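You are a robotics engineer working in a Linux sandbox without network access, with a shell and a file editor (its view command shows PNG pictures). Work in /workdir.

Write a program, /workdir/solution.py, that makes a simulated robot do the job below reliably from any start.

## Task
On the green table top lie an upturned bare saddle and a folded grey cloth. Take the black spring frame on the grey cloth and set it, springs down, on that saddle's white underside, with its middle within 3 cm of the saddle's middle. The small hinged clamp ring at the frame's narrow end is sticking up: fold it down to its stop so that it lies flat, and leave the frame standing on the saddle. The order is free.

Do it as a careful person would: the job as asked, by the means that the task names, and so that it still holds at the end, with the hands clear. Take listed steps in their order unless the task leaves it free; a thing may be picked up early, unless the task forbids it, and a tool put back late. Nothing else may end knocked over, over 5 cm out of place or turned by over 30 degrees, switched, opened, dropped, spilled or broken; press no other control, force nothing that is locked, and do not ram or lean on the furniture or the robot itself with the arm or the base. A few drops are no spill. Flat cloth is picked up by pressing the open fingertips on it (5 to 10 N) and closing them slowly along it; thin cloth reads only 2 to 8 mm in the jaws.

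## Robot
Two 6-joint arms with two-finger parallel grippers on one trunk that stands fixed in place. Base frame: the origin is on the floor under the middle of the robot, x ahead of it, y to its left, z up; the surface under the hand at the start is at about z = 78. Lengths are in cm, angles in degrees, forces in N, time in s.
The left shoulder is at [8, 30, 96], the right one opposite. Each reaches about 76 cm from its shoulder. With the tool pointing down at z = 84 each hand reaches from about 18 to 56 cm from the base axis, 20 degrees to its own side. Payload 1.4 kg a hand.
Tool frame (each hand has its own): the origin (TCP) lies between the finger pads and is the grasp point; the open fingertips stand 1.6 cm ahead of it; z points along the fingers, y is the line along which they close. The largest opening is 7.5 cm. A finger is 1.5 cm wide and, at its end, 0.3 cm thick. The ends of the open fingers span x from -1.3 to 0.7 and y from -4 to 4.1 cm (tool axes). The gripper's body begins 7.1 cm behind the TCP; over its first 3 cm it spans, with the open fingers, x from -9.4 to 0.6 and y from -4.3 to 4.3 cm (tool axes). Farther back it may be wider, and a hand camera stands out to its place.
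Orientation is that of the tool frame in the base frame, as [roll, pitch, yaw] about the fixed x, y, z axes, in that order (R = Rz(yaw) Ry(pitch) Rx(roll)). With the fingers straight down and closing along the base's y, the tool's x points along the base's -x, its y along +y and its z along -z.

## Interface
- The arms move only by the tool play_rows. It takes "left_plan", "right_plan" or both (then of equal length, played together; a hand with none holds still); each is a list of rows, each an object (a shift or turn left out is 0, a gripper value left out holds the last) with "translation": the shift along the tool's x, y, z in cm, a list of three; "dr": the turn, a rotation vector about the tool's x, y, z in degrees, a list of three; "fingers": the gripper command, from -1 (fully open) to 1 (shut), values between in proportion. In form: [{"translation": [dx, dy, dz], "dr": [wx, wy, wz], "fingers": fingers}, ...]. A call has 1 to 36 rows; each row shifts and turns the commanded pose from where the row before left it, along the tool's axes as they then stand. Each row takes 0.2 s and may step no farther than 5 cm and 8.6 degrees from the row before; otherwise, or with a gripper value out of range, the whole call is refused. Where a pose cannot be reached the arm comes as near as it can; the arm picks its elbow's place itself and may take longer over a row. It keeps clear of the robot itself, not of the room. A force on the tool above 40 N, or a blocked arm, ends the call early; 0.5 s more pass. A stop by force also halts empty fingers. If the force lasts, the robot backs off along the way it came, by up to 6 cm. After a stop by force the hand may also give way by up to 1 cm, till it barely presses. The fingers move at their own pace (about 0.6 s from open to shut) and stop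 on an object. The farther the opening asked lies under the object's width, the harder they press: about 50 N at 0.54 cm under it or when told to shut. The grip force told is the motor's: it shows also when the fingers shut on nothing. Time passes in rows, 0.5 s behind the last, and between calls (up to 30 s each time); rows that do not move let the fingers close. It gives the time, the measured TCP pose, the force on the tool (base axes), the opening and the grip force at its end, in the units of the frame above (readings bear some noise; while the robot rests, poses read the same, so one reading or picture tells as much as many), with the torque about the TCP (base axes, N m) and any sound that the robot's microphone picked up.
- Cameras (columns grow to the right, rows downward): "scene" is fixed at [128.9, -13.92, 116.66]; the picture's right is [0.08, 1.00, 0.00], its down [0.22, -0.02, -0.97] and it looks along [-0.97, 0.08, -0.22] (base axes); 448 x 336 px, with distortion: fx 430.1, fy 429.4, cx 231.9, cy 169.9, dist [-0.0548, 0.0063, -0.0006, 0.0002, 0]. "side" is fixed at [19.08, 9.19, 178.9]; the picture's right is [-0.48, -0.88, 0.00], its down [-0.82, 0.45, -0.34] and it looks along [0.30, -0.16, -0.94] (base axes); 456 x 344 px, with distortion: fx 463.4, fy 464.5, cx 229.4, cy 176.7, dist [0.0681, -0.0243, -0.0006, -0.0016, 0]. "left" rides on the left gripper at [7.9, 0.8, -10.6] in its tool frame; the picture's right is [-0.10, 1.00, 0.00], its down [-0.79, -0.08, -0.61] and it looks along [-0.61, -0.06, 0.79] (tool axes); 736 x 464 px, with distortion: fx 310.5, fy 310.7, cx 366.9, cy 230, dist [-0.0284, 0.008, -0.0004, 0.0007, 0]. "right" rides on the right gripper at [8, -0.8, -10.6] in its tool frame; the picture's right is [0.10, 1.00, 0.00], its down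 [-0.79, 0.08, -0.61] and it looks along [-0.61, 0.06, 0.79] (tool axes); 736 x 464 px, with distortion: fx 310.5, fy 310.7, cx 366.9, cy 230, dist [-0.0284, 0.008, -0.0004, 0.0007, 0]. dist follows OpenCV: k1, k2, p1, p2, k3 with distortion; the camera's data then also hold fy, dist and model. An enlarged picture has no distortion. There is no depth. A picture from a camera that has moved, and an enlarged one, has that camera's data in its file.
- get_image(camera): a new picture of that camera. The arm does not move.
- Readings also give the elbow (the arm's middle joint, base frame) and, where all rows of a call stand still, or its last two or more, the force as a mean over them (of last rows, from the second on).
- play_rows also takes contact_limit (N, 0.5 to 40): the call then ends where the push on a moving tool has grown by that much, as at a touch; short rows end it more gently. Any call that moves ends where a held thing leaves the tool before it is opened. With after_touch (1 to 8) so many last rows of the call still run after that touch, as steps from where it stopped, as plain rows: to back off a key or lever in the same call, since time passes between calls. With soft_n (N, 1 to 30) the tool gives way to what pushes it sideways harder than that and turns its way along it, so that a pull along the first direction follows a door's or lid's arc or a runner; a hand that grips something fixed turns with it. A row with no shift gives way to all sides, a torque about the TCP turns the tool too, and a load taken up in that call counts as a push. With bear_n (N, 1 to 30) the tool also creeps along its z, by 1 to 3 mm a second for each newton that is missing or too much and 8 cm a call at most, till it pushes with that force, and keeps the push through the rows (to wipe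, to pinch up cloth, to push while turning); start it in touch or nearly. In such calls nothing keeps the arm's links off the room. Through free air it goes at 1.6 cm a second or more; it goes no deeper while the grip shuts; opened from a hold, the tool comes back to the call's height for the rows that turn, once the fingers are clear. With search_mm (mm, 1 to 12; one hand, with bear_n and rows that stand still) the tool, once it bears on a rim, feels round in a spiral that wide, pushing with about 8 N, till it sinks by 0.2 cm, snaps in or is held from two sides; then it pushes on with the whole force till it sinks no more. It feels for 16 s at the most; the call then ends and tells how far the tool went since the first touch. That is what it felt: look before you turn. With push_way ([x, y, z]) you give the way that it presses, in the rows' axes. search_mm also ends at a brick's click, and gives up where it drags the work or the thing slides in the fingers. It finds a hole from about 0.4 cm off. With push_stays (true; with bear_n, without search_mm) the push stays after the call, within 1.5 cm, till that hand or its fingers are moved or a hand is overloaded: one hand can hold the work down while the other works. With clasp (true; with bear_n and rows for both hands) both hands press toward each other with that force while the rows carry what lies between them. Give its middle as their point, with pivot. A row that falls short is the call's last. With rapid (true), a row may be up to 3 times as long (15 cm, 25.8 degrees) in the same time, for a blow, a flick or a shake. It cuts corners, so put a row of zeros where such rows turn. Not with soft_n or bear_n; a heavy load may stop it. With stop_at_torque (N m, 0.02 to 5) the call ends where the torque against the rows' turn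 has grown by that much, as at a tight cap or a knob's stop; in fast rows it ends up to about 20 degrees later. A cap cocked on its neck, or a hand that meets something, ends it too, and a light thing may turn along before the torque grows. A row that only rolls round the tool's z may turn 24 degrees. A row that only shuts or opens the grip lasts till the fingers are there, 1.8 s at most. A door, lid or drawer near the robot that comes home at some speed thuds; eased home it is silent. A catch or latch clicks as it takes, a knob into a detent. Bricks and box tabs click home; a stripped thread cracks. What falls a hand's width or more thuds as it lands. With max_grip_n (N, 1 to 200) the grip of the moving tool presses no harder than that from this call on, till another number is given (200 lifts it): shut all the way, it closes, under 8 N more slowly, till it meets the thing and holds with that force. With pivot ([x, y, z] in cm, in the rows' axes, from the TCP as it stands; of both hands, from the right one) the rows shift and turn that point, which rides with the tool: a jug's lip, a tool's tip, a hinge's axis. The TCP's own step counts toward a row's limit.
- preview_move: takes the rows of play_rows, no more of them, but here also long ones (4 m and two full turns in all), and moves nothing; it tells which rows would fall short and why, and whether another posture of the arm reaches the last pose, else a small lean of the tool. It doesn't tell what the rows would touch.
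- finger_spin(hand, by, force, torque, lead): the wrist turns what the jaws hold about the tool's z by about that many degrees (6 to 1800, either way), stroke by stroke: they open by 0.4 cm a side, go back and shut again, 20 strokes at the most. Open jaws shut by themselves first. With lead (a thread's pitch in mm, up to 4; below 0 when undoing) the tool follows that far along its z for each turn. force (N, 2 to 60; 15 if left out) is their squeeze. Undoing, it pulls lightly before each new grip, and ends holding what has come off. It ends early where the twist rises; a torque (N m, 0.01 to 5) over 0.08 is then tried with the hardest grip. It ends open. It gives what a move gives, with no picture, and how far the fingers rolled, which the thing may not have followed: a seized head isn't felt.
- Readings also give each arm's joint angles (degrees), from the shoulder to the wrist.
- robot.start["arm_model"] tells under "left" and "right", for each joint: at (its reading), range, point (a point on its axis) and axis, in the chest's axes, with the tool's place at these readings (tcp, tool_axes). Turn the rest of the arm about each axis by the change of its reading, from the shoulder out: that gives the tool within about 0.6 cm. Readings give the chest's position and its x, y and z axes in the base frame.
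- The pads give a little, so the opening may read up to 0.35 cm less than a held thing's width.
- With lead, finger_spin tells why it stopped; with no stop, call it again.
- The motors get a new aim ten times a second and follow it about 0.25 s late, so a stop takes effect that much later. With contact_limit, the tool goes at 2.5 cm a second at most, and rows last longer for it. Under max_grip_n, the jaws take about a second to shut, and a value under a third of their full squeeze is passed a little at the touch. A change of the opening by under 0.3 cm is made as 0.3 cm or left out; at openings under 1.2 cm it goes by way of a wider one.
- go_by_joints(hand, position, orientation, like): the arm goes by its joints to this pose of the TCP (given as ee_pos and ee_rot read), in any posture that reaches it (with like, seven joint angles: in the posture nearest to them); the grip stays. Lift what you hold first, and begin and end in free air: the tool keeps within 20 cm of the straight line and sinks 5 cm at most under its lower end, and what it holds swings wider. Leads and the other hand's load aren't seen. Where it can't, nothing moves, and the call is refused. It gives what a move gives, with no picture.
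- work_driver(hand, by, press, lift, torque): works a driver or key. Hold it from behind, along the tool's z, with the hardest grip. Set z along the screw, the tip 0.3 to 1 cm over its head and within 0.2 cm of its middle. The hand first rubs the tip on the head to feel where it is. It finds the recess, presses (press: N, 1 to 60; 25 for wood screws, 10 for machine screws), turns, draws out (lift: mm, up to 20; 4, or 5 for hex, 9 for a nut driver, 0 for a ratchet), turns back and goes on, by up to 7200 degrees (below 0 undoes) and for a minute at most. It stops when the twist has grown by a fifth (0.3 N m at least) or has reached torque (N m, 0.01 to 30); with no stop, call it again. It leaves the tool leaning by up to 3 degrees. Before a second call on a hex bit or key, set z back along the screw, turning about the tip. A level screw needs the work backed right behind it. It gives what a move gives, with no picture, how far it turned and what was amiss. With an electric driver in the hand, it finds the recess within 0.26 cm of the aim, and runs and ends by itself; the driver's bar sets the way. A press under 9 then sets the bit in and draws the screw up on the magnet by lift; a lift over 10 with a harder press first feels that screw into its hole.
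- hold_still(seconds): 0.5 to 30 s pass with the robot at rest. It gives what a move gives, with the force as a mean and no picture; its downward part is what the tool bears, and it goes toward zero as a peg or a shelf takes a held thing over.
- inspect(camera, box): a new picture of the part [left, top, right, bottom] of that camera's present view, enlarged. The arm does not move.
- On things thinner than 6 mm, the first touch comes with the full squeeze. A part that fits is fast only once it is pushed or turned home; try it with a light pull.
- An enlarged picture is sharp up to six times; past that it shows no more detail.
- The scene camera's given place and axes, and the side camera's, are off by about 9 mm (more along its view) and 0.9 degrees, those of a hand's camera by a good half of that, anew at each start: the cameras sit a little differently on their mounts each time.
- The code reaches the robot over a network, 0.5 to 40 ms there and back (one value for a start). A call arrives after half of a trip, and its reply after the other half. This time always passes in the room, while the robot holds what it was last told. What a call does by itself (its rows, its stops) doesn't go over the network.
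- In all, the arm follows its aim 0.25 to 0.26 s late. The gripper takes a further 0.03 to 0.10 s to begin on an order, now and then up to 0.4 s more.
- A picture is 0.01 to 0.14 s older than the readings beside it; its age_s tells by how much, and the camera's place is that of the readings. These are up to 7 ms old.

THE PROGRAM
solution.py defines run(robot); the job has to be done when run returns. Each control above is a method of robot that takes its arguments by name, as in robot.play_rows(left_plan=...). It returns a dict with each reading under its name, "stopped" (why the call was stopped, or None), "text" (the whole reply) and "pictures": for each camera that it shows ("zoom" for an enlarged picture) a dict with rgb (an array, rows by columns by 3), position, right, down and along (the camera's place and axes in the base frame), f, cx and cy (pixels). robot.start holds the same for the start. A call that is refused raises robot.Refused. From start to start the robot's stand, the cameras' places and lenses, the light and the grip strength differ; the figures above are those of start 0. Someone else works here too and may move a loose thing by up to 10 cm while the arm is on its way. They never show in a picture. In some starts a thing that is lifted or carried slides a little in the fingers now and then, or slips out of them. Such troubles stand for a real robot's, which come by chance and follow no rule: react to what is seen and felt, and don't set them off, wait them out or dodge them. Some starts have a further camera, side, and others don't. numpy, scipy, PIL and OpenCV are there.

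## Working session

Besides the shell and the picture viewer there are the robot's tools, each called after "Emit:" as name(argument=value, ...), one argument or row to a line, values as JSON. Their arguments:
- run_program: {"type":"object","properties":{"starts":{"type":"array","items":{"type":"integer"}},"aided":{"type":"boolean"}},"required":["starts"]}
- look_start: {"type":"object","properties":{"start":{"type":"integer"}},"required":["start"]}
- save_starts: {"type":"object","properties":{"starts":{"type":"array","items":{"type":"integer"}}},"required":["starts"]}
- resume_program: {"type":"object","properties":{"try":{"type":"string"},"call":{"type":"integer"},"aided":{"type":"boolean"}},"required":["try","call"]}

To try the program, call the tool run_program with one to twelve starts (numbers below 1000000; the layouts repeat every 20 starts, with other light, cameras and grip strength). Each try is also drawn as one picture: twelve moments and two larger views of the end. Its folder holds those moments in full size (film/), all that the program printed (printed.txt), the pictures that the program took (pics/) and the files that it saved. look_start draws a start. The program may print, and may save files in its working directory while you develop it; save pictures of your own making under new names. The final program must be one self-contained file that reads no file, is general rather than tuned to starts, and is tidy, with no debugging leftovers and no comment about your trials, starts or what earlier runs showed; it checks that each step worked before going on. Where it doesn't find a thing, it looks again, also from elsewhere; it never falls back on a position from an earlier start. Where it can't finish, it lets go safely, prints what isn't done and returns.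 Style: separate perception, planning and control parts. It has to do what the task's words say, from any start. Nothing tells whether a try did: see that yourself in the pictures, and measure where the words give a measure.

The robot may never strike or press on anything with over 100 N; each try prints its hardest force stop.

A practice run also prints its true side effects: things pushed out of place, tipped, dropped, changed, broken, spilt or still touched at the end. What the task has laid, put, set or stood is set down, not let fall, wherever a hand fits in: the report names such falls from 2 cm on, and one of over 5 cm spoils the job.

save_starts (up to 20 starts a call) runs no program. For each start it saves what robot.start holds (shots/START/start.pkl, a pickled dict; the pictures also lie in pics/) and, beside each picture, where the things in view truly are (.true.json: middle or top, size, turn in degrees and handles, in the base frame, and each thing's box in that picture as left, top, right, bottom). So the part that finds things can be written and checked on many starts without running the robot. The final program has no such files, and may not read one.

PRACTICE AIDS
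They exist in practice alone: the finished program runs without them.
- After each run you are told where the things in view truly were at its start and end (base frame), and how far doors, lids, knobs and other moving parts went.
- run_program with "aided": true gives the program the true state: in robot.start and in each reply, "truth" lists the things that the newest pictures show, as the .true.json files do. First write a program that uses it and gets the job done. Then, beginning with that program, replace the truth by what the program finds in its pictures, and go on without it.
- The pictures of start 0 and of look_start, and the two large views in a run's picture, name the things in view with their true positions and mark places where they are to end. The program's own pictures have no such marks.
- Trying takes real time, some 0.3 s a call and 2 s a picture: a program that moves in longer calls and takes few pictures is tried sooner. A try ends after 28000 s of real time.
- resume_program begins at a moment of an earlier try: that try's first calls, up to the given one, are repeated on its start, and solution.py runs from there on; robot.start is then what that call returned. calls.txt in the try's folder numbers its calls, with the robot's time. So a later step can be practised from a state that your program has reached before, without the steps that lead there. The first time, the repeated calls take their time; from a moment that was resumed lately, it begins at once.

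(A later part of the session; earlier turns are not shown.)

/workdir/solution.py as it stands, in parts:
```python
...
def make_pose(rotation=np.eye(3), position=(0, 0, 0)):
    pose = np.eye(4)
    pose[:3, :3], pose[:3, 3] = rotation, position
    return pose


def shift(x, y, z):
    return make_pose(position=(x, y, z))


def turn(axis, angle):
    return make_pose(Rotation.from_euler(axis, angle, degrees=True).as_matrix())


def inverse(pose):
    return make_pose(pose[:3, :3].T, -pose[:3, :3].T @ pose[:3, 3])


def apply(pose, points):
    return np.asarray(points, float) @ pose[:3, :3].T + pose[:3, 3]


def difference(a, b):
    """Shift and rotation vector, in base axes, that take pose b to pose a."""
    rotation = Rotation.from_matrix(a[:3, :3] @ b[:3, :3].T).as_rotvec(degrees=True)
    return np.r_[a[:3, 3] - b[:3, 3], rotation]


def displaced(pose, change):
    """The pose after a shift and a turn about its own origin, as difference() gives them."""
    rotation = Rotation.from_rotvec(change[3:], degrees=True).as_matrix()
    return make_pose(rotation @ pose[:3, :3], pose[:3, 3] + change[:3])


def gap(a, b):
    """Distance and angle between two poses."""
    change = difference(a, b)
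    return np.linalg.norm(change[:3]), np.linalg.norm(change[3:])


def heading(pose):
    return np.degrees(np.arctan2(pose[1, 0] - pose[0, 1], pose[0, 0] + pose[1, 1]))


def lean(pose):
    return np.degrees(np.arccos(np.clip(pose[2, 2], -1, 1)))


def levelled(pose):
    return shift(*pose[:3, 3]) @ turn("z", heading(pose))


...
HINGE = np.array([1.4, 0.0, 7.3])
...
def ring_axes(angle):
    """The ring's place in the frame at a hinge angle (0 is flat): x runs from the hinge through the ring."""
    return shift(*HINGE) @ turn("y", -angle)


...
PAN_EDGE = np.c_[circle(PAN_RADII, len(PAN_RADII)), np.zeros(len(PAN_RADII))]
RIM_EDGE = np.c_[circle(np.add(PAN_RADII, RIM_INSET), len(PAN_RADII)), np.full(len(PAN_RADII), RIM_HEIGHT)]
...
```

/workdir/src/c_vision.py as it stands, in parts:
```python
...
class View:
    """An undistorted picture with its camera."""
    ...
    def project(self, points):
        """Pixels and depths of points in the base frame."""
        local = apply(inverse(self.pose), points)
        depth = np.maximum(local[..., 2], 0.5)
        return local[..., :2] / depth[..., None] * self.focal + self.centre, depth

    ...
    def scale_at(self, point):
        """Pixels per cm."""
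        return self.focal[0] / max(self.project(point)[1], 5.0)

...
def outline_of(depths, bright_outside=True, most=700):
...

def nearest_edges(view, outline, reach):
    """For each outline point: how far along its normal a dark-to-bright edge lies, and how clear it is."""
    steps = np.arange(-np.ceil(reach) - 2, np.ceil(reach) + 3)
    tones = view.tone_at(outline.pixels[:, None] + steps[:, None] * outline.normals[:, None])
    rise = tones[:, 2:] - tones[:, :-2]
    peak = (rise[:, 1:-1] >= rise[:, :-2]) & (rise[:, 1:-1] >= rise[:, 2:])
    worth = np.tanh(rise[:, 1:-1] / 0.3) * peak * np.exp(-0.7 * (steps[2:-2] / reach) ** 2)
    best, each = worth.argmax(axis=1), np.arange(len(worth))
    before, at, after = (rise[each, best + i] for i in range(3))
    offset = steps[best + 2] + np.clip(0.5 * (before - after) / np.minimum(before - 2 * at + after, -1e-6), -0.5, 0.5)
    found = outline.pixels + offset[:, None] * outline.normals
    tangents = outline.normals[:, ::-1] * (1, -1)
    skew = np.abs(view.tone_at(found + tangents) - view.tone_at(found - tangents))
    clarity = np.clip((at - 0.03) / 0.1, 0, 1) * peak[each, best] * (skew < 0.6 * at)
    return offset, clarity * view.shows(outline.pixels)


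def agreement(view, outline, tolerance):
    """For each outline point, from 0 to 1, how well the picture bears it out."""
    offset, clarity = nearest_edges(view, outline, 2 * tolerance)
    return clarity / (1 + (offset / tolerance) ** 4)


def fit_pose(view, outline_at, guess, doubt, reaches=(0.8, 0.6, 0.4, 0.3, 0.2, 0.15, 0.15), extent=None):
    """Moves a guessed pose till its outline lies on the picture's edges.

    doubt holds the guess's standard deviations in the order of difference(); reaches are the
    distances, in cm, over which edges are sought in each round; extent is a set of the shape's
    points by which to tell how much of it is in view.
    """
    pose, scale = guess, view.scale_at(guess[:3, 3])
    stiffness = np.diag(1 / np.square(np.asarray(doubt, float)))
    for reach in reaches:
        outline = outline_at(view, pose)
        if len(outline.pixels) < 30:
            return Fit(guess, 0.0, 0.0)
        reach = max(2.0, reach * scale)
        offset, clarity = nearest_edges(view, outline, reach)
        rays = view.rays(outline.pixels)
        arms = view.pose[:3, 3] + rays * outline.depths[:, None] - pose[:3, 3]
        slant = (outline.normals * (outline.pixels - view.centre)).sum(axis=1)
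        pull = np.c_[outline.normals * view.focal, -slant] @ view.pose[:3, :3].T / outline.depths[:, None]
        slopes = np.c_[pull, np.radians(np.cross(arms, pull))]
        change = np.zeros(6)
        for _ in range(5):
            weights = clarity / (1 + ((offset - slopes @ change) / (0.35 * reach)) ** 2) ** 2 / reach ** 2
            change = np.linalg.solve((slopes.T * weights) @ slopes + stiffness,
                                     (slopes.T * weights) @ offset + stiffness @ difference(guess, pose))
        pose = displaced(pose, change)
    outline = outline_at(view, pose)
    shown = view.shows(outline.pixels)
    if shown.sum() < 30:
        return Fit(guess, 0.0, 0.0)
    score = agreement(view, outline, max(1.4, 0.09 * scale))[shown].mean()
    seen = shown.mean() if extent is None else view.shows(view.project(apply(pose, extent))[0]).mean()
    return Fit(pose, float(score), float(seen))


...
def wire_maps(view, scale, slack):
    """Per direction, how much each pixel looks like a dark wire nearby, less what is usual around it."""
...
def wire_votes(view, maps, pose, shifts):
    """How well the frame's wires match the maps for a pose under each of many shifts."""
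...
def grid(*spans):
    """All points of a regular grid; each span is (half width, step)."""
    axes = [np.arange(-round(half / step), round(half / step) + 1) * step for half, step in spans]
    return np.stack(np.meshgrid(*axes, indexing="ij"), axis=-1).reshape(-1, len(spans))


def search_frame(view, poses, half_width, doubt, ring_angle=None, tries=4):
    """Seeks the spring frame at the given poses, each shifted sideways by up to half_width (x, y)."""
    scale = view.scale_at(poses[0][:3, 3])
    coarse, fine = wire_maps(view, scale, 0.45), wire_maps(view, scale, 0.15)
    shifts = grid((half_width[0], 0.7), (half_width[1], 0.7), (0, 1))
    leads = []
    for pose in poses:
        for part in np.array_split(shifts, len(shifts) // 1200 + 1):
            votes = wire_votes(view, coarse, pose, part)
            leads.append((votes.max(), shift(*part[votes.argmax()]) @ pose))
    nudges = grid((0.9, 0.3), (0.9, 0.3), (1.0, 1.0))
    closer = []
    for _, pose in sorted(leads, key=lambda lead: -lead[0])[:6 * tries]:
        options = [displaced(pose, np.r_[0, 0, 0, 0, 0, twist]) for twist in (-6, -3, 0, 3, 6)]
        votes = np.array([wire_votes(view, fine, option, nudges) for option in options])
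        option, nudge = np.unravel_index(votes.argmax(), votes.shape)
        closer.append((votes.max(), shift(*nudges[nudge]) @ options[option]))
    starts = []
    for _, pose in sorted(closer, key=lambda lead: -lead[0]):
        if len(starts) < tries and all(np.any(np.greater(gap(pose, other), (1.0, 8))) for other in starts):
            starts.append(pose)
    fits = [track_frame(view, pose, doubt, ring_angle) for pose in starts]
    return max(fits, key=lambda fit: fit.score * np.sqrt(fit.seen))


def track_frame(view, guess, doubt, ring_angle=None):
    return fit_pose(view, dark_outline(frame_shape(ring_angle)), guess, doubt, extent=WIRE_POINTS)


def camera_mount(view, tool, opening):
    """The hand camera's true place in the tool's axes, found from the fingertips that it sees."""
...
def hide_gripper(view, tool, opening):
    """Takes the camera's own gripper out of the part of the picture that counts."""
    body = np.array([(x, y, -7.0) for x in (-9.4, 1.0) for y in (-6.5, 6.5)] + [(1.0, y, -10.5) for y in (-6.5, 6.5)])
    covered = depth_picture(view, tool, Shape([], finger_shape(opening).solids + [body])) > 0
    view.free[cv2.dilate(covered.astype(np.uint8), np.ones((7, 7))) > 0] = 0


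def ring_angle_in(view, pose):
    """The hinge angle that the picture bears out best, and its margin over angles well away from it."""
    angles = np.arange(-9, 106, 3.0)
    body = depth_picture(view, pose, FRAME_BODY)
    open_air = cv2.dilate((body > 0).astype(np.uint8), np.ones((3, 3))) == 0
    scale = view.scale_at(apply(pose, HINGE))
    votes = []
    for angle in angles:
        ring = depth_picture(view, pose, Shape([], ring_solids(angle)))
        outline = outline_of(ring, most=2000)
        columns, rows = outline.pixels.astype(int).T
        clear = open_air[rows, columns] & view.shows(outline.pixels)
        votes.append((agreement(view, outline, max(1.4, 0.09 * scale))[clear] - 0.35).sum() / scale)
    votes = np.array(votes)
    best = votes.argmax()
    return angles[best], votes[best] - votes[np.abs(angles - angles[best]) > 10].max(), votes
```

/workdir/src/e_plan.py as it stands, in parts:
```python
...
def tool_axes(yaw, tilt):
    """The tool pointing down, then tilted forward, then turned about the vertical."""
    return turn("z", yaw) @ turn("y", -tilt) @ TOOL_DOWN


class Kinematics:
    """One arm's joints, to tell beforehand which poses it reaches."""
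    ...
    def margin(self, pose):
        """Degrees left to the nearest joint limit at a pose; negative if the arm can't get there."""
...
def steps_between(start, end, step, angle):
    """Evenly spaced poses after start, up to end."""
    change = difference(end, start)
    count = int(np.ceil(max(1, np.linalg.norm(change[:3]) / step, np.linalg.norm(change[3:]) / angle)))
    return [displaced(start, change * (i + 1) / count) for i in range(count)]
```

```bash
cd /workdir; python3 - <<'E'
s=open('src/c_vision.py').read()
old=s[s.index("def search_frame("):s.index("def track_frame(")]
new='''def best_leads(leads, count):
    """The poses with the most votes, leaving out those that nearly repeat a better one."""
    chosen = []
    for _, pose in sorted(leads, key=lambda lead: -lead[0]):
        if len(chosen) < count and all(np.any(np.greater(gap(pose, other), (1.0, 8))) for other in chosen):
            chosen.append(pose)
    return chosen


def search_frame(view, poses, half_width, doubt, tries=4):
    """Seeks the spring frame at the given poses, each shifted sideways by up to half_width (x, y)."""
    scale = view.scale_at(poses[0][:3, 3])
    coarse, fine = wire_maps(view, scale, 0.45), wire_maps(view, scale, 0.15)
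    shifts = grid((half_width[0], 0.7), (half_width[1], 0.7), (0, 1))
    leads = []
    for pose in poses:
        for part in np.array_split(shifts, len(shifts) // 1200 + 1):
            votes = wire_votes(view, coarse, pose, part)
            leads.append((votes.max(), shift(*part[votes.argmax()]) @ pose))
    nudges = grid((0.9, 0.3), (0.9, 0.3), (1.5, 1.5)) @ view.pose[:3, :3].T
    closer = []
    for pose in best_leads(leads, 5 * tries):
        about = pose @ shift(0, 0, 4)
        options = [displaced(about, np.r_[0, 0, 0, twist]) @ shift(0, 0, -4) for twist in grid((4, 4), (4, 4), (4, 4))]
        votes = np.array([wire_votes(view, fine, option, nudges) for option in options])
        option, nudge = np.unravel_index(votes.argmax(), votes.shape)
        closer.append((votes.max(), shift(*nudges[nudge]) @ options[option]))
    fits = [track_frame(view, pose, doubt) for pose in best_leads(closer, tries)]
    return max(fits, key=lambda fit: fit.score * np.sqrt(fit.seen))


def search_saddle(view, poses, half_width, doubt, tries=4):
    """Seeks a white pan in a black rim at the given poses, each shifted sideways by up to half_width."""
    shifts = grid((half_width[0], 0.8), (half_width[1], 0.8), (0, 1))
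    height, width = view.tone.shape

    def tones(points):
        pixels = view.project(points + shifts[:, None])[0]
        columns, rows = np.round(pixels).astype(int).transpose(2, 0, 1)
        inside = (columns >= 0) & (columns < width) & (rows >= 0) & (rows < height)
        return np.where(inside, view.tone[rows.clip(0, height - 1), columns.clip(0, width - 1)], np.nan)

    leads = []
    for pose in poses:
        contrast = tones(apply(pose, 0.84 * PAN_EDGE)) - tones(apply(pose, RIM_EDGE * (1.02, 1.02, 0.8)))
        votes = np.nan_to_num(np.clip(contrast - 0.3, 0, 1)).mean(axis=1)
        leads.append((votes.max(), shift(*shifts[votes.argmax()]) @ pose))
    fits = [track_saddle(view, pose, doubt) for pose in best_leads(leads, tries)]
    return max(fits, key=lambda fit: fit.score * np.sqrt(fit.seen))


def track_saddle(view, guess, doubt):
    return fit_pose(view, pan_outline, guess, doubt, reaches=(1.5, 1.2, 1.0, 0.8, 0.6, 0.5, 0.5),
                    extent=PAN_EDGE, roughness=0.22, contrast=0.25)


'''
s=s.replace(old,new)
s=s.replace("def nearest_edges(view, outline, reach):","def nearest_edges(view, outline, reach, contrast=0.1):")
s=s.replace("np.tanh(rise[:, 1:-1] / 0.3)","np.tanh(rise[:, 1:-1] / (3 * contrast))").replace("np.clip((at - 0.03) / 0.1, 0, 1)","np.clip(at / contrast - 0.3, 0, 1)")
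s=s.replace('''def agreement(view, outline, tolerance):
    """For each outline point, from 0 to 1, how well the picture bears it out."""
    offset, clarity = nearest_edges(view, outline, 2 * tolerance)
''','''def agreement(view, outline, roughness=0.09, contrast=0.1):
    """For each outline point, from 0 to 1, whether the picture has its edge within roughness (cm)."""
    tolerance = np.maximum(1.4, roughness * view.focal[0] / outline.depths)
    offset, clarity = nearest_edges(view, outline, 2 * np.median(tolerance), contrast)
''')
s=s.replace("0.15, 0.15), extent=None):","0.15, 0.15), extent=None,\n             roughness=0.09, contrast=0.1):")
s=s.replace("offset, clarity = nearest_edges(view, outline, reach)","offset, clarity = nearest_edges(view, outline, reach, contrast)")
s=s.replace("agreement(view, outline, max(1.4, 0.09 * scale))[shown]","agreement(view, outline, roughness, contrast)[shown]")
s=s.replace("agreement(view, outline, max(1.4, 0.09 * scale))[clear]","agreement(view, outline)[clear]")
s=s.replace('''        outline = outline_of(ring, most=2000)
''','''        outline = outline_of(ring, most=2000)
        if len(outline.pixels) == 0:
            votes.append(0.0); continue
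''')
open('src/c_vision.py','w').write(s)
E
cat >> src/e_plan.py <<'E'
def viewpoint(arm, mount, target, distance, azimuths, elevations):
    """A tool pose from which the hand's camera sees the target clear of the fingers, or None."""
    sight = np.radians(21)
    line = mount[:3, :3] @ (0, -np.sin(sight), np.cos(sight))
    off_tool = np.degrees(np.arctan2(-line[0], line[2]))
    for elevation in elevations:
        for azimuth in azimuths:
            axes = tool_axes(azimuth, 90 - elevation - off_tool)
            pose = shift(*(target - axes[:3, :3] @ (mount[:3, 3] + distance * line))) @ axes
            if arm.margin(pose) > 4:
                return pose
    return None


E
cat > src/f_control.py <<'E'
# ----------------------------------------------------------------------------------------------
# Control
# ----------------------------------------------------------------------------------------------

OPEN, SHUT = -1.0, 1.0


class Hand:
    """One arm with its gripper and camera.

    The joints are soft, so the commanded pose (aim) is kept apart from the measured one, and each
    move commands the difference between where the tool is and where it should be.
    """

    def __init__(self, robot, name):
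        self.robot, self.name = robot, name
        self.arm = Kinematics(robot.start, name)
        self.readings = robot.start
        self.aim = self.pose
        view = View(robot.start["pictures"][name])
        self.given_mount = inverse(self.pose) @ view.pose
        self.mount = camera_mount(view, self.pose, self.opening)

    @property
    def pose(self):
        rotation = Rotation.from_euler("xyz", self.readings[f"{self.name}_ee_rot"], degrees=True)
        return make_pose(rotation.as_matrix(), self.readings[f"{self.name}_ee_pos"])

    @property
    def opening(self):
        return self.readings[f"{self.name}_width"]

    def play(self, rows, **options):
        self.readings = self.robot.play_rows(**{f"{self.name}_plan": rows}, **options)
        return not self.readings["stopped"]

    def command(self, aims, fingers=None, **options):
        """Steps the commanded pose through aims; tells whether the call ran to its end."""
        for first in range(0, len(aims), 36):
            rows = []
            for aim in aims[first:first + 36]:
                step = inverse(self.aim) @ aim
                rows.append({"translation": step[:3, 3].tolist(),
                             "dr": Rotation.from_matrix(step[:3, :3]).as_rotvec(degrees=True).tolist()})
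                self.aim = aim
            if fingers is not None:
                rows[0]["fingers"] = fingers
            if not self.play(rows, **options) or gap(self.aim, self.pose)[0] > 8:
                self.aim = self.pose
                return False
        return True

    def follow(self, poses, step=3.5, angle=7.0, fingers=None, gain=1.0, **options):
        """Moves through poses, allowing for how far the tool now trails its command."""
        trail = difference(self.aim, self.pose) * gain
        aims = [self.aim]
        for pose in poses:
            aims += steps_between(aims[-1], displaced(pose, trail), step, angle)
        return self.command(aims[1:], fingers, **options)

    def settle(self, pose, within=0.2, rounds=3):
        """Corrects what is left of the way to a pose."""
        for _ in range(rounds):
            distance, angle = gap(pose, self.pose)
            if distance < within and angle < 8 * within:
                break
            if not self.command(steps_between(self.aim, displaced(self.aim, 0.8 * difference(pose, self.pose)), 1.5, 3)):
                return False
        return True

    def grip(self, fingers):
        self.play([{"fingers": fingers}])

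    def view(self, picture):
        """A picture of this hand's camera, set right for how the camera sits, without the gripper."""
        view = View(picture)
        tool = view.pose @ inverse(self.given_mount)
        view.pose = tool @ self.mount.pose
        hide_gripper(view, tool, self.opening)
        return view

    def look(self):
        return self.view(self.robot.get_image(camera=self.name)["pictures"][self.name])


E
cat > dev/wrap.py <<'E'
import pickle as _pk
class _Log:
    def __init__(s,robot): s._r=robot; s.start=robot.start; s.Refused=robot.Refused; s.log=[('start',{},robot.start)]
    def __getattr__(s,n):
        f=getattr(s._r,n)
        def g(**kw):
            r=f(**kw); s.log.append((n,kw,r)); return r
        return g
_run=run
def run(robot):
    w=_Log(robot)
    try: _run(w)
    finally: _pk.dump(w.log,open('log.pkl','wb'))
E
cat > dev/exp2.py <<'E'
np.set_printoptions(precision=2,suppress=True,linewidth=200)
def run(robot):
    out=open('log.txt','w'); pr=lambda *a: print(*a,file=out,flush=True)
    L=Hand(robot,'left')
    def tr():
        th=robot.log[-1][2]['truth']; th=th['things'] if isinstance(th,dict) else th
        return [(t['centre'],t.get('yaw'),t.get('tilt'),t.get('now')) for t in th if t['name'] in('spring frame','seat post clamp') and t['centre'][0]<78]
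    v=View(robot.start['pictures']['scene'])
    F=search_frame(v,[shift(54,8,79.5)@turn('z',a) for a in range(0,360,10)],(18,28),(3,3,.7,2,2,10)).pose
    T=viewpoint(L.arm,L.mount.pose,apply(F,(0,0,4)),27,[heading(F)],[50,45,40])
    L.follow([shift(0,0,9)@L.pose,T],fingers=SHUT)
    f=search_frame(L.look(),[levelled(F)@turn('z',a) for a in (-8,0,8)],(7,7),(2,2,2,6,6,6)); F=f.pose; pr(f.score,f.seen,F[:3,3],lean(F),tr())
    tilt=45
    def tip(a,r,off): return F@shift(*apply(ring_axes(a),(r,0,off)))@tool_axes(0,tilt)@shift(-.15,0,-1.5)
    r=2.7
    L.follow([tip(80,r+2,4),tip(80,r,2.8)]); 
    v=L.look(); f=track_frame(v,F,(1,1,1,3,3,3)); pr(f.score,f.seen,difference(f.pose,F),ring_angle_in(v,f.pose)[:2],tr()); F=f.pose
    for a,off in [(80,2.2),(80,1.6),(80,1.0),(80,0.5),(70,.5),(60,.5),(50,.5),(40,.5),(30,.5),(20,.5),(10,.5),(0,.5),(-10,.5),(-10,2),(-10,4)]:
        L.follow([tip(a,r,off)],step=.5)
        v=L.look(); f=track_frame(v,F,(1,1,1,3,3,3)); q=apply(inverse(f.pose)@L.pose,(.15,0,1.5))-HINGE
        ra=ring_angle_in(v,f.pose)
        pr(a,off,f'{f.score:.2f}','tip',q,'in ring',apply(turn('y',tr()[-1][3]),q),'trail',difference(L.aim,L.pose)[:3],ra[0],round(ra[1],1),tr())
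    L.follow([T]); v=L.look(); f=track_frame(v,F,(1,1,1,3,3,3)); pr(f.score,f.seen,ring_angle_in(v,f.pose),tr())
E
cat src/[a-f]_*.py dev/exp2.py dev/wrap.py > solution.py
```

```text
(no output)
```

Emit:
run_program(
  starts=[4],
  aided=true,
)

```text
start 4: the program ran to its end; ended at 30 s after 36 calls; force stops 0; side effects: none; picture: runs/007_start4/film.png
truly, at the start (base frame, cm): spring frame middle [56.9, 18.0, 84.3], turned -90.0 degrees; bicycle saddle middle [55.9, -12.6, 82.4], turned -111.0 degrees; seat post clamp middle [58.6, 18.0, 89.3], turned to 80.0 degrees (shut 0.0, open 100.0); flange nut middle [51.0, -26.6, 78.3], turned -50.0 degrees; flange nut middle [55.1, -31.6, 78.3], turned -21.0 degrees; flange nut middle [57.0, -28.7, 78.3], turned -67.0 degrees; flange nut middle [57.2, -30.0, 78.3], turned -44.0 degrees; flange nut middle [58.9, -27.0, 78.3], turned -90.0 degrees; folded cleaning cloth middle [57.0, 18.0, 79.0], turned -90.0 degrees; torn bag of nuts middle [72.2, -33.7, 79.4]; water bottle middle [67.9, -60.0, 81.0], turned -53.0 degrees; bottle cap middle [59.3, -66.6, 81.0], turned -53.0 degrees
truly, at the end (base frame, cm): spring frame middle [57.2, 18.1, 84.3], turned -90.0 degrees; bicycle saddle middle [55.9, -12.6, 82.4], turned -111.0 degrees; seat post clamp middle [60.4, 18.1, 87.9], turned to 13.6 degrees (shut 0.0, open 100.0); flange nut middle [51.0, -26.6, 78.3], turned -50.0 degrees; flange nut middle [55.1, -31.6, 78.3], turned -21.0 degrees; folded cleaning cloth middle [57.0, 18.0, 79.0], turned -90.0 degrees; flange nut middle [57.0, -28.7, 78.3], turned -67.0 degrees; flange nut middle [57.2, -30.0, 78.3], turned -44.0 degrees; flange nut middle [58.9, -27.0, 78.3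], turned -90.0 degrees; torn bag of nuts middle [72.2, -33.7, 79.4]; water bottle middle [67.9, -60.0, 81.0], turned -53.0 degrees; bottle cap middle [59.3, -66.6, 81.0], turned -53.0 degrees
truly, parts that move: seat post clamp turns from 0 (shut) to 100 (open) degrees: 80 at the start, 13.6 to 80 on the way, 13.6 at the end; seat post clamp turns from 0 (shut) to 100 (open) degrees: 47.5 at the start, 16.6 to 47.5 on the way, 16.6 at the end; seat post clamp turns from 0 (shut) to 100 (open) degrees: -0 at the start, -0 to -0 on the way, -0 at the end; seat post clamp turns from 0 (shut) to 100 (open) degrees: 13.6 at the start, 13.6 to 13.6 on the way, 13.6 at the end
```

```bash
cd /workdir; cat runs/007_start4/log.txt
```

```text
0.7384227100166101 0.9444444444444444 [56.21 19.35 79.14] 5.253004443592511 [([56.9, 18.0, 84.3], -90.0, 0, None), ([58.6, 18.0, 89.3], None, None, 80.0)]
0.6445202333918488 0.75 [ 0.46 -0.01 -0.42  0.34  0.06  0.95] (np.float64(81.0), np.float64(3.7377033238473443)) [([56.9, 18.0, 84.3], -90.0, 0, None), ([58.6, 18.0, 89.3], None, None, 80.0)]
80 2.2 0.67 tip [-2.11  0.12  2.09] in ring [1.7  0.12 2.44] trail [ 0.22  0.33 -0.06] 81.0 1.7 [([56.9, 18.0, 84.3], -90.0, 0, None), ([58.6, 18.0, 89.3], None, None, 80.0)]
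80 1.6 0.64 tip [-1.08  0.33  2.89] in ring [2.66 0.33 1.57] trail [ 0.14  0.12 -0.18] 81.0 2.7 [([56.9, 18.0, 84.3], -90.0, 0, None), ([58.6, 18.0, 89.3], None, None, 80.0)]
80 1.0 0.63 tip [-0.92  0.25  2.76] in ring [2.5  0.25 1.48] trail [ 0.4  -0.02 -0.28] 78.0 2.2 [([56.9, 18.0, 84.3], -90.0, 0, None), ([58.7, 18.0, 89.2], None, None, 77.7)]
80 0.5 0.62 tip [-0.05  0.05  2.34] in ring [2.12 0.05 0.99] trail [ 0.42  0.03 -0.13] 69.0 1.4 [([56.9, 18.0, 84.3], -90.0, 0, None), ([59.1, 18.0, 89.1], None, None, 66.3)]
70 0.5 0.62 tip [0.15 0.05 2.29] in ring [2.1  0.05 0.91] trail [ 0.72  0.07 -0.03] 63.0 1.4 [([56.9, 18.0, 84.3], -90.0, 0, None), ([59.2, 18.0, 89.1], None, None, 62.9)]
60 0.5 0.56 tip [0.93 0.02 2.1 ] in ring [2.23 0.02 0.54] trail [0.86 0.11 0.1 ] 51.0 1.7 [([56.9, 18.0, 84.3], -90.0, 0, None), ([59.4, 18.0, 88.9], None, None, 52.5)]
50 0.5 0.54 tip [1.14 0.01 2.13] in ring [2.34 0.01 0.6 ] trail [0.87 0.14 0.08] 48.0 1.9 [([57.1, 18.0, 84.3], -90.0, 0, None), ([59.8, 18.0, 88.8], None, None, 47.5)]
40 0.5 0.52 tip [ 1.71 -0.01  1.77] in ring [ 2.44 -0.01  0.34] trail [0.78 0.21 0.08] 39.0 1.1 [([57.1, 18.0, 84.3], -90.0, 0, None), ([60.0, 18.0, 88.6], None, None, 38.2)]
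30 0.5 0.54 tip [ 1.81 -0.02  1.67] in ring [ 2.44 -0.02  0.36] trail [ 0.79  0.3  -0.1 ] 36.0 0.6 [([57.1, 18.0, 84.3], -90.0, 0, None), ([60.1, 18.0, 88.5], None, None, 34.1)]
20 0.5 0.45 tip [2.83 0.04 1.02] in ring [ 3.    0.04 -0.24] trail [ 0.62  0.42 -0.24] 24.0 0.8 [([57.1, 18.0, 84.3], -90.0, 0, None), ([60.2, 18.0, 88.2], None, None, 24.3)]
10 0.5 0.41 tip [2.85 0.04 0.68] in ring [ 2.92  0.04 -0.23] trail [ 0.41  0.53 -0.34] 18.0 0.3 [([57.1, 18.0, 84.3], -90.0, 0, None), ([60.3, 18.0, 88.0], None, None, 17.9)]
0 0.5 0.36 tip [2.7  0.06 0.25] in ring [ 2.66  0.06 -0.53] trail [ 0.31  0.62 -0.5 ] 18.0 0.6 [([57.1, 18.0, 84.3], -90.0, 0, None), ([60.3, 18.0, 88.0], None, None, 16.6)]
-10 0.5 0.35 tip [2.91 0.01 0.03] in ring [ 2.83  0.01 -0.66] trail [ 0.13  0.74 -0.91] 15.0 0.4 [([57.1, 18.0, 84.3], -90.0, 0, None), ([60.4, 18.0, 87.9], None, None, 13.7)]
-10 2 0.37 tip [2.92 0.2  0.09] in ring [ 2.86  0.2  -0.6 ] trail [ 0.32  0.62 -0.01] 15.0 0.5 [([57.1, 18.0, 84.3], -90.0, 0, None), ([60.4, 18.0, 87.9], None, None, 13.6)]
-10 4 0.65 tip [3.11 0.09 2.83] in ring [3.69 0.09 2.02] trail [0.19 0.45 0.14] 12.0 1.7 [([57.2, 18.1, 84.3], -90.0, 0, None), ([60.4, 18.1, 87.9], None, None, 13.6)]
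0.7432003172208362 0.9861111111111112 (np.float64(9.0), np.float64(2.060715217408643), array([-1.26, -1.25, -1.09, -0.62,  0.09,  1.76,  2.29,  1.3 ,  0.12, -0.12, -0.19,  0.1 , -0.36, -0.62, -1.23, -1.39, -1.84, -1.92, -1.93, -1.58, -1.14, -1.16, -1.16, -1.04, -1.03, -1.12, -1.32,
       -2.01, -2.04, -1.97, -1.73, -1.25, -1.34, -0.55, -0.27,  0.23, -0.23, -0.58, -0.07])) [([57.2, 18.1, 84.3], -90.0, 0, None), ([60.4, 18.1, 87.9], None, None, 13.6)]
```

```bash
cd /workdir; ls; ls src dev runs; wc -l src/*.py; cat src/a_head.py src/b_shapes.py
```

```text
dev
m_scene.png
m_side.png
pics
runs
shots
solution.py
src
start0
v.png
dev:
base.py
base2.py
ev.py
exp1.py
exp2.py
fit2.py
fit3.py
fitmodel.py
fitsaddle.py
fitsaddle2.py
mont.py
per.py
t1.py
t2.py
t3.py
t4.py
views.pkl
wrap.py

runs:
002_start0
003_start0
003_start13
003_start17
003_start3
003_start4
004_start0
005_start4
006_start1
006_start2
006_start3
006_start5
006_start6
006_start7
006_start8
006_start9
007_start4

src:
a_head.py
b_shapes.py
c_vision.py
e_plan.py
f_control.py
   71 src/a_head.py
  103 src/b_shapes.py
  320 src/c_vision.py
   76 src/e_plan.py
   85 src/f_control.py
  655 total
"""Fold the clamp ring of a saddle's spring frame flat and stand the frame on the upturned saddle.

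Lengths are in cm, angles in degrees; a pose is a 4 x 4 matrix in the robot's base frame.
"""
from collections import namedtuple

import cv2
import numpy as np
from scipy.ndimage import map_coordinates
from scipy.spatial.transform import Rotation

TABLE_Z = 78.0
HANDS = ("left", "right")


# ----------------------------------------------------------------------------------------------
# Geometry
# ----------------------------------------------------------------------------------------------

def make_pose(rotation=np.eye(3), position=(0, 0, 0)):
    pose = np.eye(4)
    pose[:3, :3], pose[:3, 3] = rotation, position
    return pose


def shift(x, y, z):
    return make_pose(position=(x, y, z))


def turn(axis, angle):
    return make_pose(Rotation.from_euler(axis, angle, degrees=True).as_matrix())


def inverse(pose):
    return make_pose(pose[:3, :3].T, -pose[:3, :3].T @ pose[:3, 3])


def apply(pose, points):
    return np.asarray(points, float) @ pose[:3, :3].T + pose[:3, 3]


def difference(a, b):
    """Shift and rotation vector, in base axes, that take pose b to pose a."""
    rotation = Rotation.from_matrix(a[:3, :3] @ b[:3, :3].T).as_rotvec(degrees=True)
    return np.r_[a[:3, 3] - b[:3, 3], rotation]


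def displaced(pose, change):
    """The pose after a shift and a turn about its own origin, as difference() gives them."""
    rotation = Rotation.from_rotvec(change[3:], degrees=True).as_matrix()
    return make_pose(rotation @ pose[:3, :3], pose[:3, 3] + change[:3])


def gap(a, b):
    """Distance and angle between two poses."""
    change = difference(a, b)
    return np.linalg.norm(change[:3]), np.linalg.norm(change[3:])


def heading(pose):
    return np.degrees(np.arctan2(pose[1, 0] - pose[0, 1], pose[0, 0] + pose[1, 1]))


def lean(pose):
    return np.degrees(np.arccos(np.clip(pose[2, 2], -1, 1)))


def levelled(pose):
    return shift(*pose[:3, 3]) @ turn("z", heading(pose))


# ----------------------------------------------------------------------------------------------
# Perception: the shapes of the parts
# ----------------------------------------------------------------------------------------------
# The spring frame and the saddle have their origins in the middle of the plane where they meet,
# x toward the narrow end and z up.

RAIL_Z = 7.0
RAIL_SPAN = 5.1
HINGE = np.array([1.4, 0.0, 7.3])
RING_MIDDLE, RING_RADIUS, RING_HALF_DEPTH = 2.2, 1.46, 1.0
SPRINGS = ((-5.9, 5.5, 2.42), (-5.9, -5.5, -0.66), (5.95, 3.3, 3.32), (5.95, -3.3, 0.18))  # x, y, phase
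PAN_HEIGHT, RIM_HEIGHT, RIM_INSET = 7.8, 0.8, 0.62
PAN_RADII = (12.7, 13.2, 11.7, 10.2, 9.5, 9.3, 9.4, 10.2, 10.8, 11.4, 11.8, 12.3,
             12.5, 12.1, 11.9, 11.5, 10.8, 9.8, 9.6, 9.3, 9.9, 10.5, 12.2, 13.0)

Shape = namedtuple("Shape", "wires solids")  # wires: (points, radius); solids: corners of convex pieces


def circle(radius, count=16):
    angles = np.linspace(0, 2 * np.pi, count, endpoint=False)
    return np.reshape(radius, (-1, 1)) * np.c_[np.cos(angles), np.sin(angles)]


def disc_stack(axis, middle, levels):
    """Corners of a convex turned part; levels holds (place along the axis, radius)."""
    return np.vstack([np.insert(circle(radius) + middle, axis, place, axis=1) for place, radius in levels])


def coil(x, y, phase):
    turns = 4.82
    along = np.linspace(0, turns, 88)
    radius = np.interp(np.minimum(along, turns - along), (0.73, 1.54), (0.59, 2.1))
    angle = phase + 2 * np.pi * along
    height = np.interp(along, (1.22, turns - 1.22), (0.23, 5.74))
    return np.c_[x + radius * np.cos(angle), y + radius * np.sin(angle), height]


def resampled(corners, step=0.7):
    corners = np.asarray(corners, float)
    way = np.r_[0, np.cumsum(np.linalg.norm(np.diff(corners, axis=0), axis=1))]
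    stops = np.linspace(0, way[-1], int(way[-1] / step) + 2)
    return np.stack([np.interp(stops, way, column) for column in corners.T], axis=1)


def frame_body():
    """The spring frame without its ring."""
    wires, solids = [], []
    for x, y, phase in SPRINGS:
        wires.append((coil(x, y, phase), 0.22))
        solids.append(disc_stack(2, (x, y), ((6.13, 1.0), (6.5, 1.0), (7.0, 0.35))))
        solids.append(disc_stack(2, (x, y), ((5.3, 0.65), (6.1, 0.65))))
    for side in (1, -1):
        rail = np.array([(-6.1, 5.33, 6.55), (-4.07, 2.44, 6.7), (-2.4, 2.27, 6.95),
                         (2.97, 2.22, 7.1), (5.05, 2.48, 6.4), (6.03, 2.51, 6.37)]) * (1, side, 1)
        wires.append((resampled(rail), 0.29))
        wires.append((resampled([(-0.5, 2.3 * side, 7.25), (3.3, 2.3 * side, 7.25)]), 0.52))
        solids.append(disc_stack(1, HINGE[::2], ((1.41 * side, 1.34), (2.87 * side, 1.34))))
        solids.append(disc_stack(1, HINGE[::2], ((2.5 * side, 0.69), (3.89 * side, 0.69))))
    across = np.linspace(-1, 1, 15)
    wires.append((np.c_[-6.6 + 1.2 * across ** 2, 4.9 * across, np.full(15, 5.95)], 0.21))
    wires.append((resampled([(6.43, -3, 6.0), (6.43, 3, 6.0)]), 0.21))
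    wires.append((resampled([HINGE - (0, 1.5, 0), HINGE + (0, 1.5, 0)]), 0.4))
    return Shape(wires, solids)


def ring_axes(angle):
    """The ring's place in the frame at a hinge angle (0 is flat): x runs from the hinge through the ring."""
    return shift(*HINGE) @ turn("y", -angle)


def ring_solids(angle):
    arc = np.linspace(-2.55, 2.55, 15)
    wall = np.c_[RING_MIDDLE + RING_RADIUS * np.cos(arc), RING_RADIUS * np.sin(arc)]
    wall = np.vstack([(-0.7, -0.93), wall, (-0.7, 0.93)])
    inner = wall + (np.array([RING_MIDDLE, 0]) - wall) * 0.11
    return [apply(ring_axes(angle), [(*corner, z) for corner in (*wall[i:i + 2], *inner[i:i + 2])
                                     for z in (-RING_HALF_DEPTH, RING_HALF_DEPTH)])
            for i in range(len(wall) - 1)]


FRAME_BODY = frame_body()


def frame_shape(ring_angle=None):
    if ring_angle is None:
        return FRAME_BODY
    return Shape(FRAME_BODY.wires, FRAME_BODY.solids + ring_solids(ring_angle))


PAN_EDGE = np.c_[circle(PAN_RADII, len(PAN_RADII)), np.zeros(len(PAN_RADII))]
RIM_EDGE = np.c_[circle(np.add(PAN_RADII, RIM_INSET), len(PAN_RADII)), np.full(len(PAN_RADII), RIM_HEIGHT)]


FINGER_SECTIONS = ((1.5, -0.4, 0.15), (-2.5, -3.9, 1.2), (-7.0, -7.8, 2.0))  # tool z, far edge's x, thickness
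FINGER_NEAR_EDGE = 0.68


def finger_shape(opening):
    """Both fingers in the tool's axes."""
    return Shape([], [np.array([(x, side * (opening / 2 + y), z) for z, far, thick in FINGER_SECTIONS
                                for x in (far, FINGER_NEAR_EDGE) for y in (0, thick)]) for side in (1, -1)])
```

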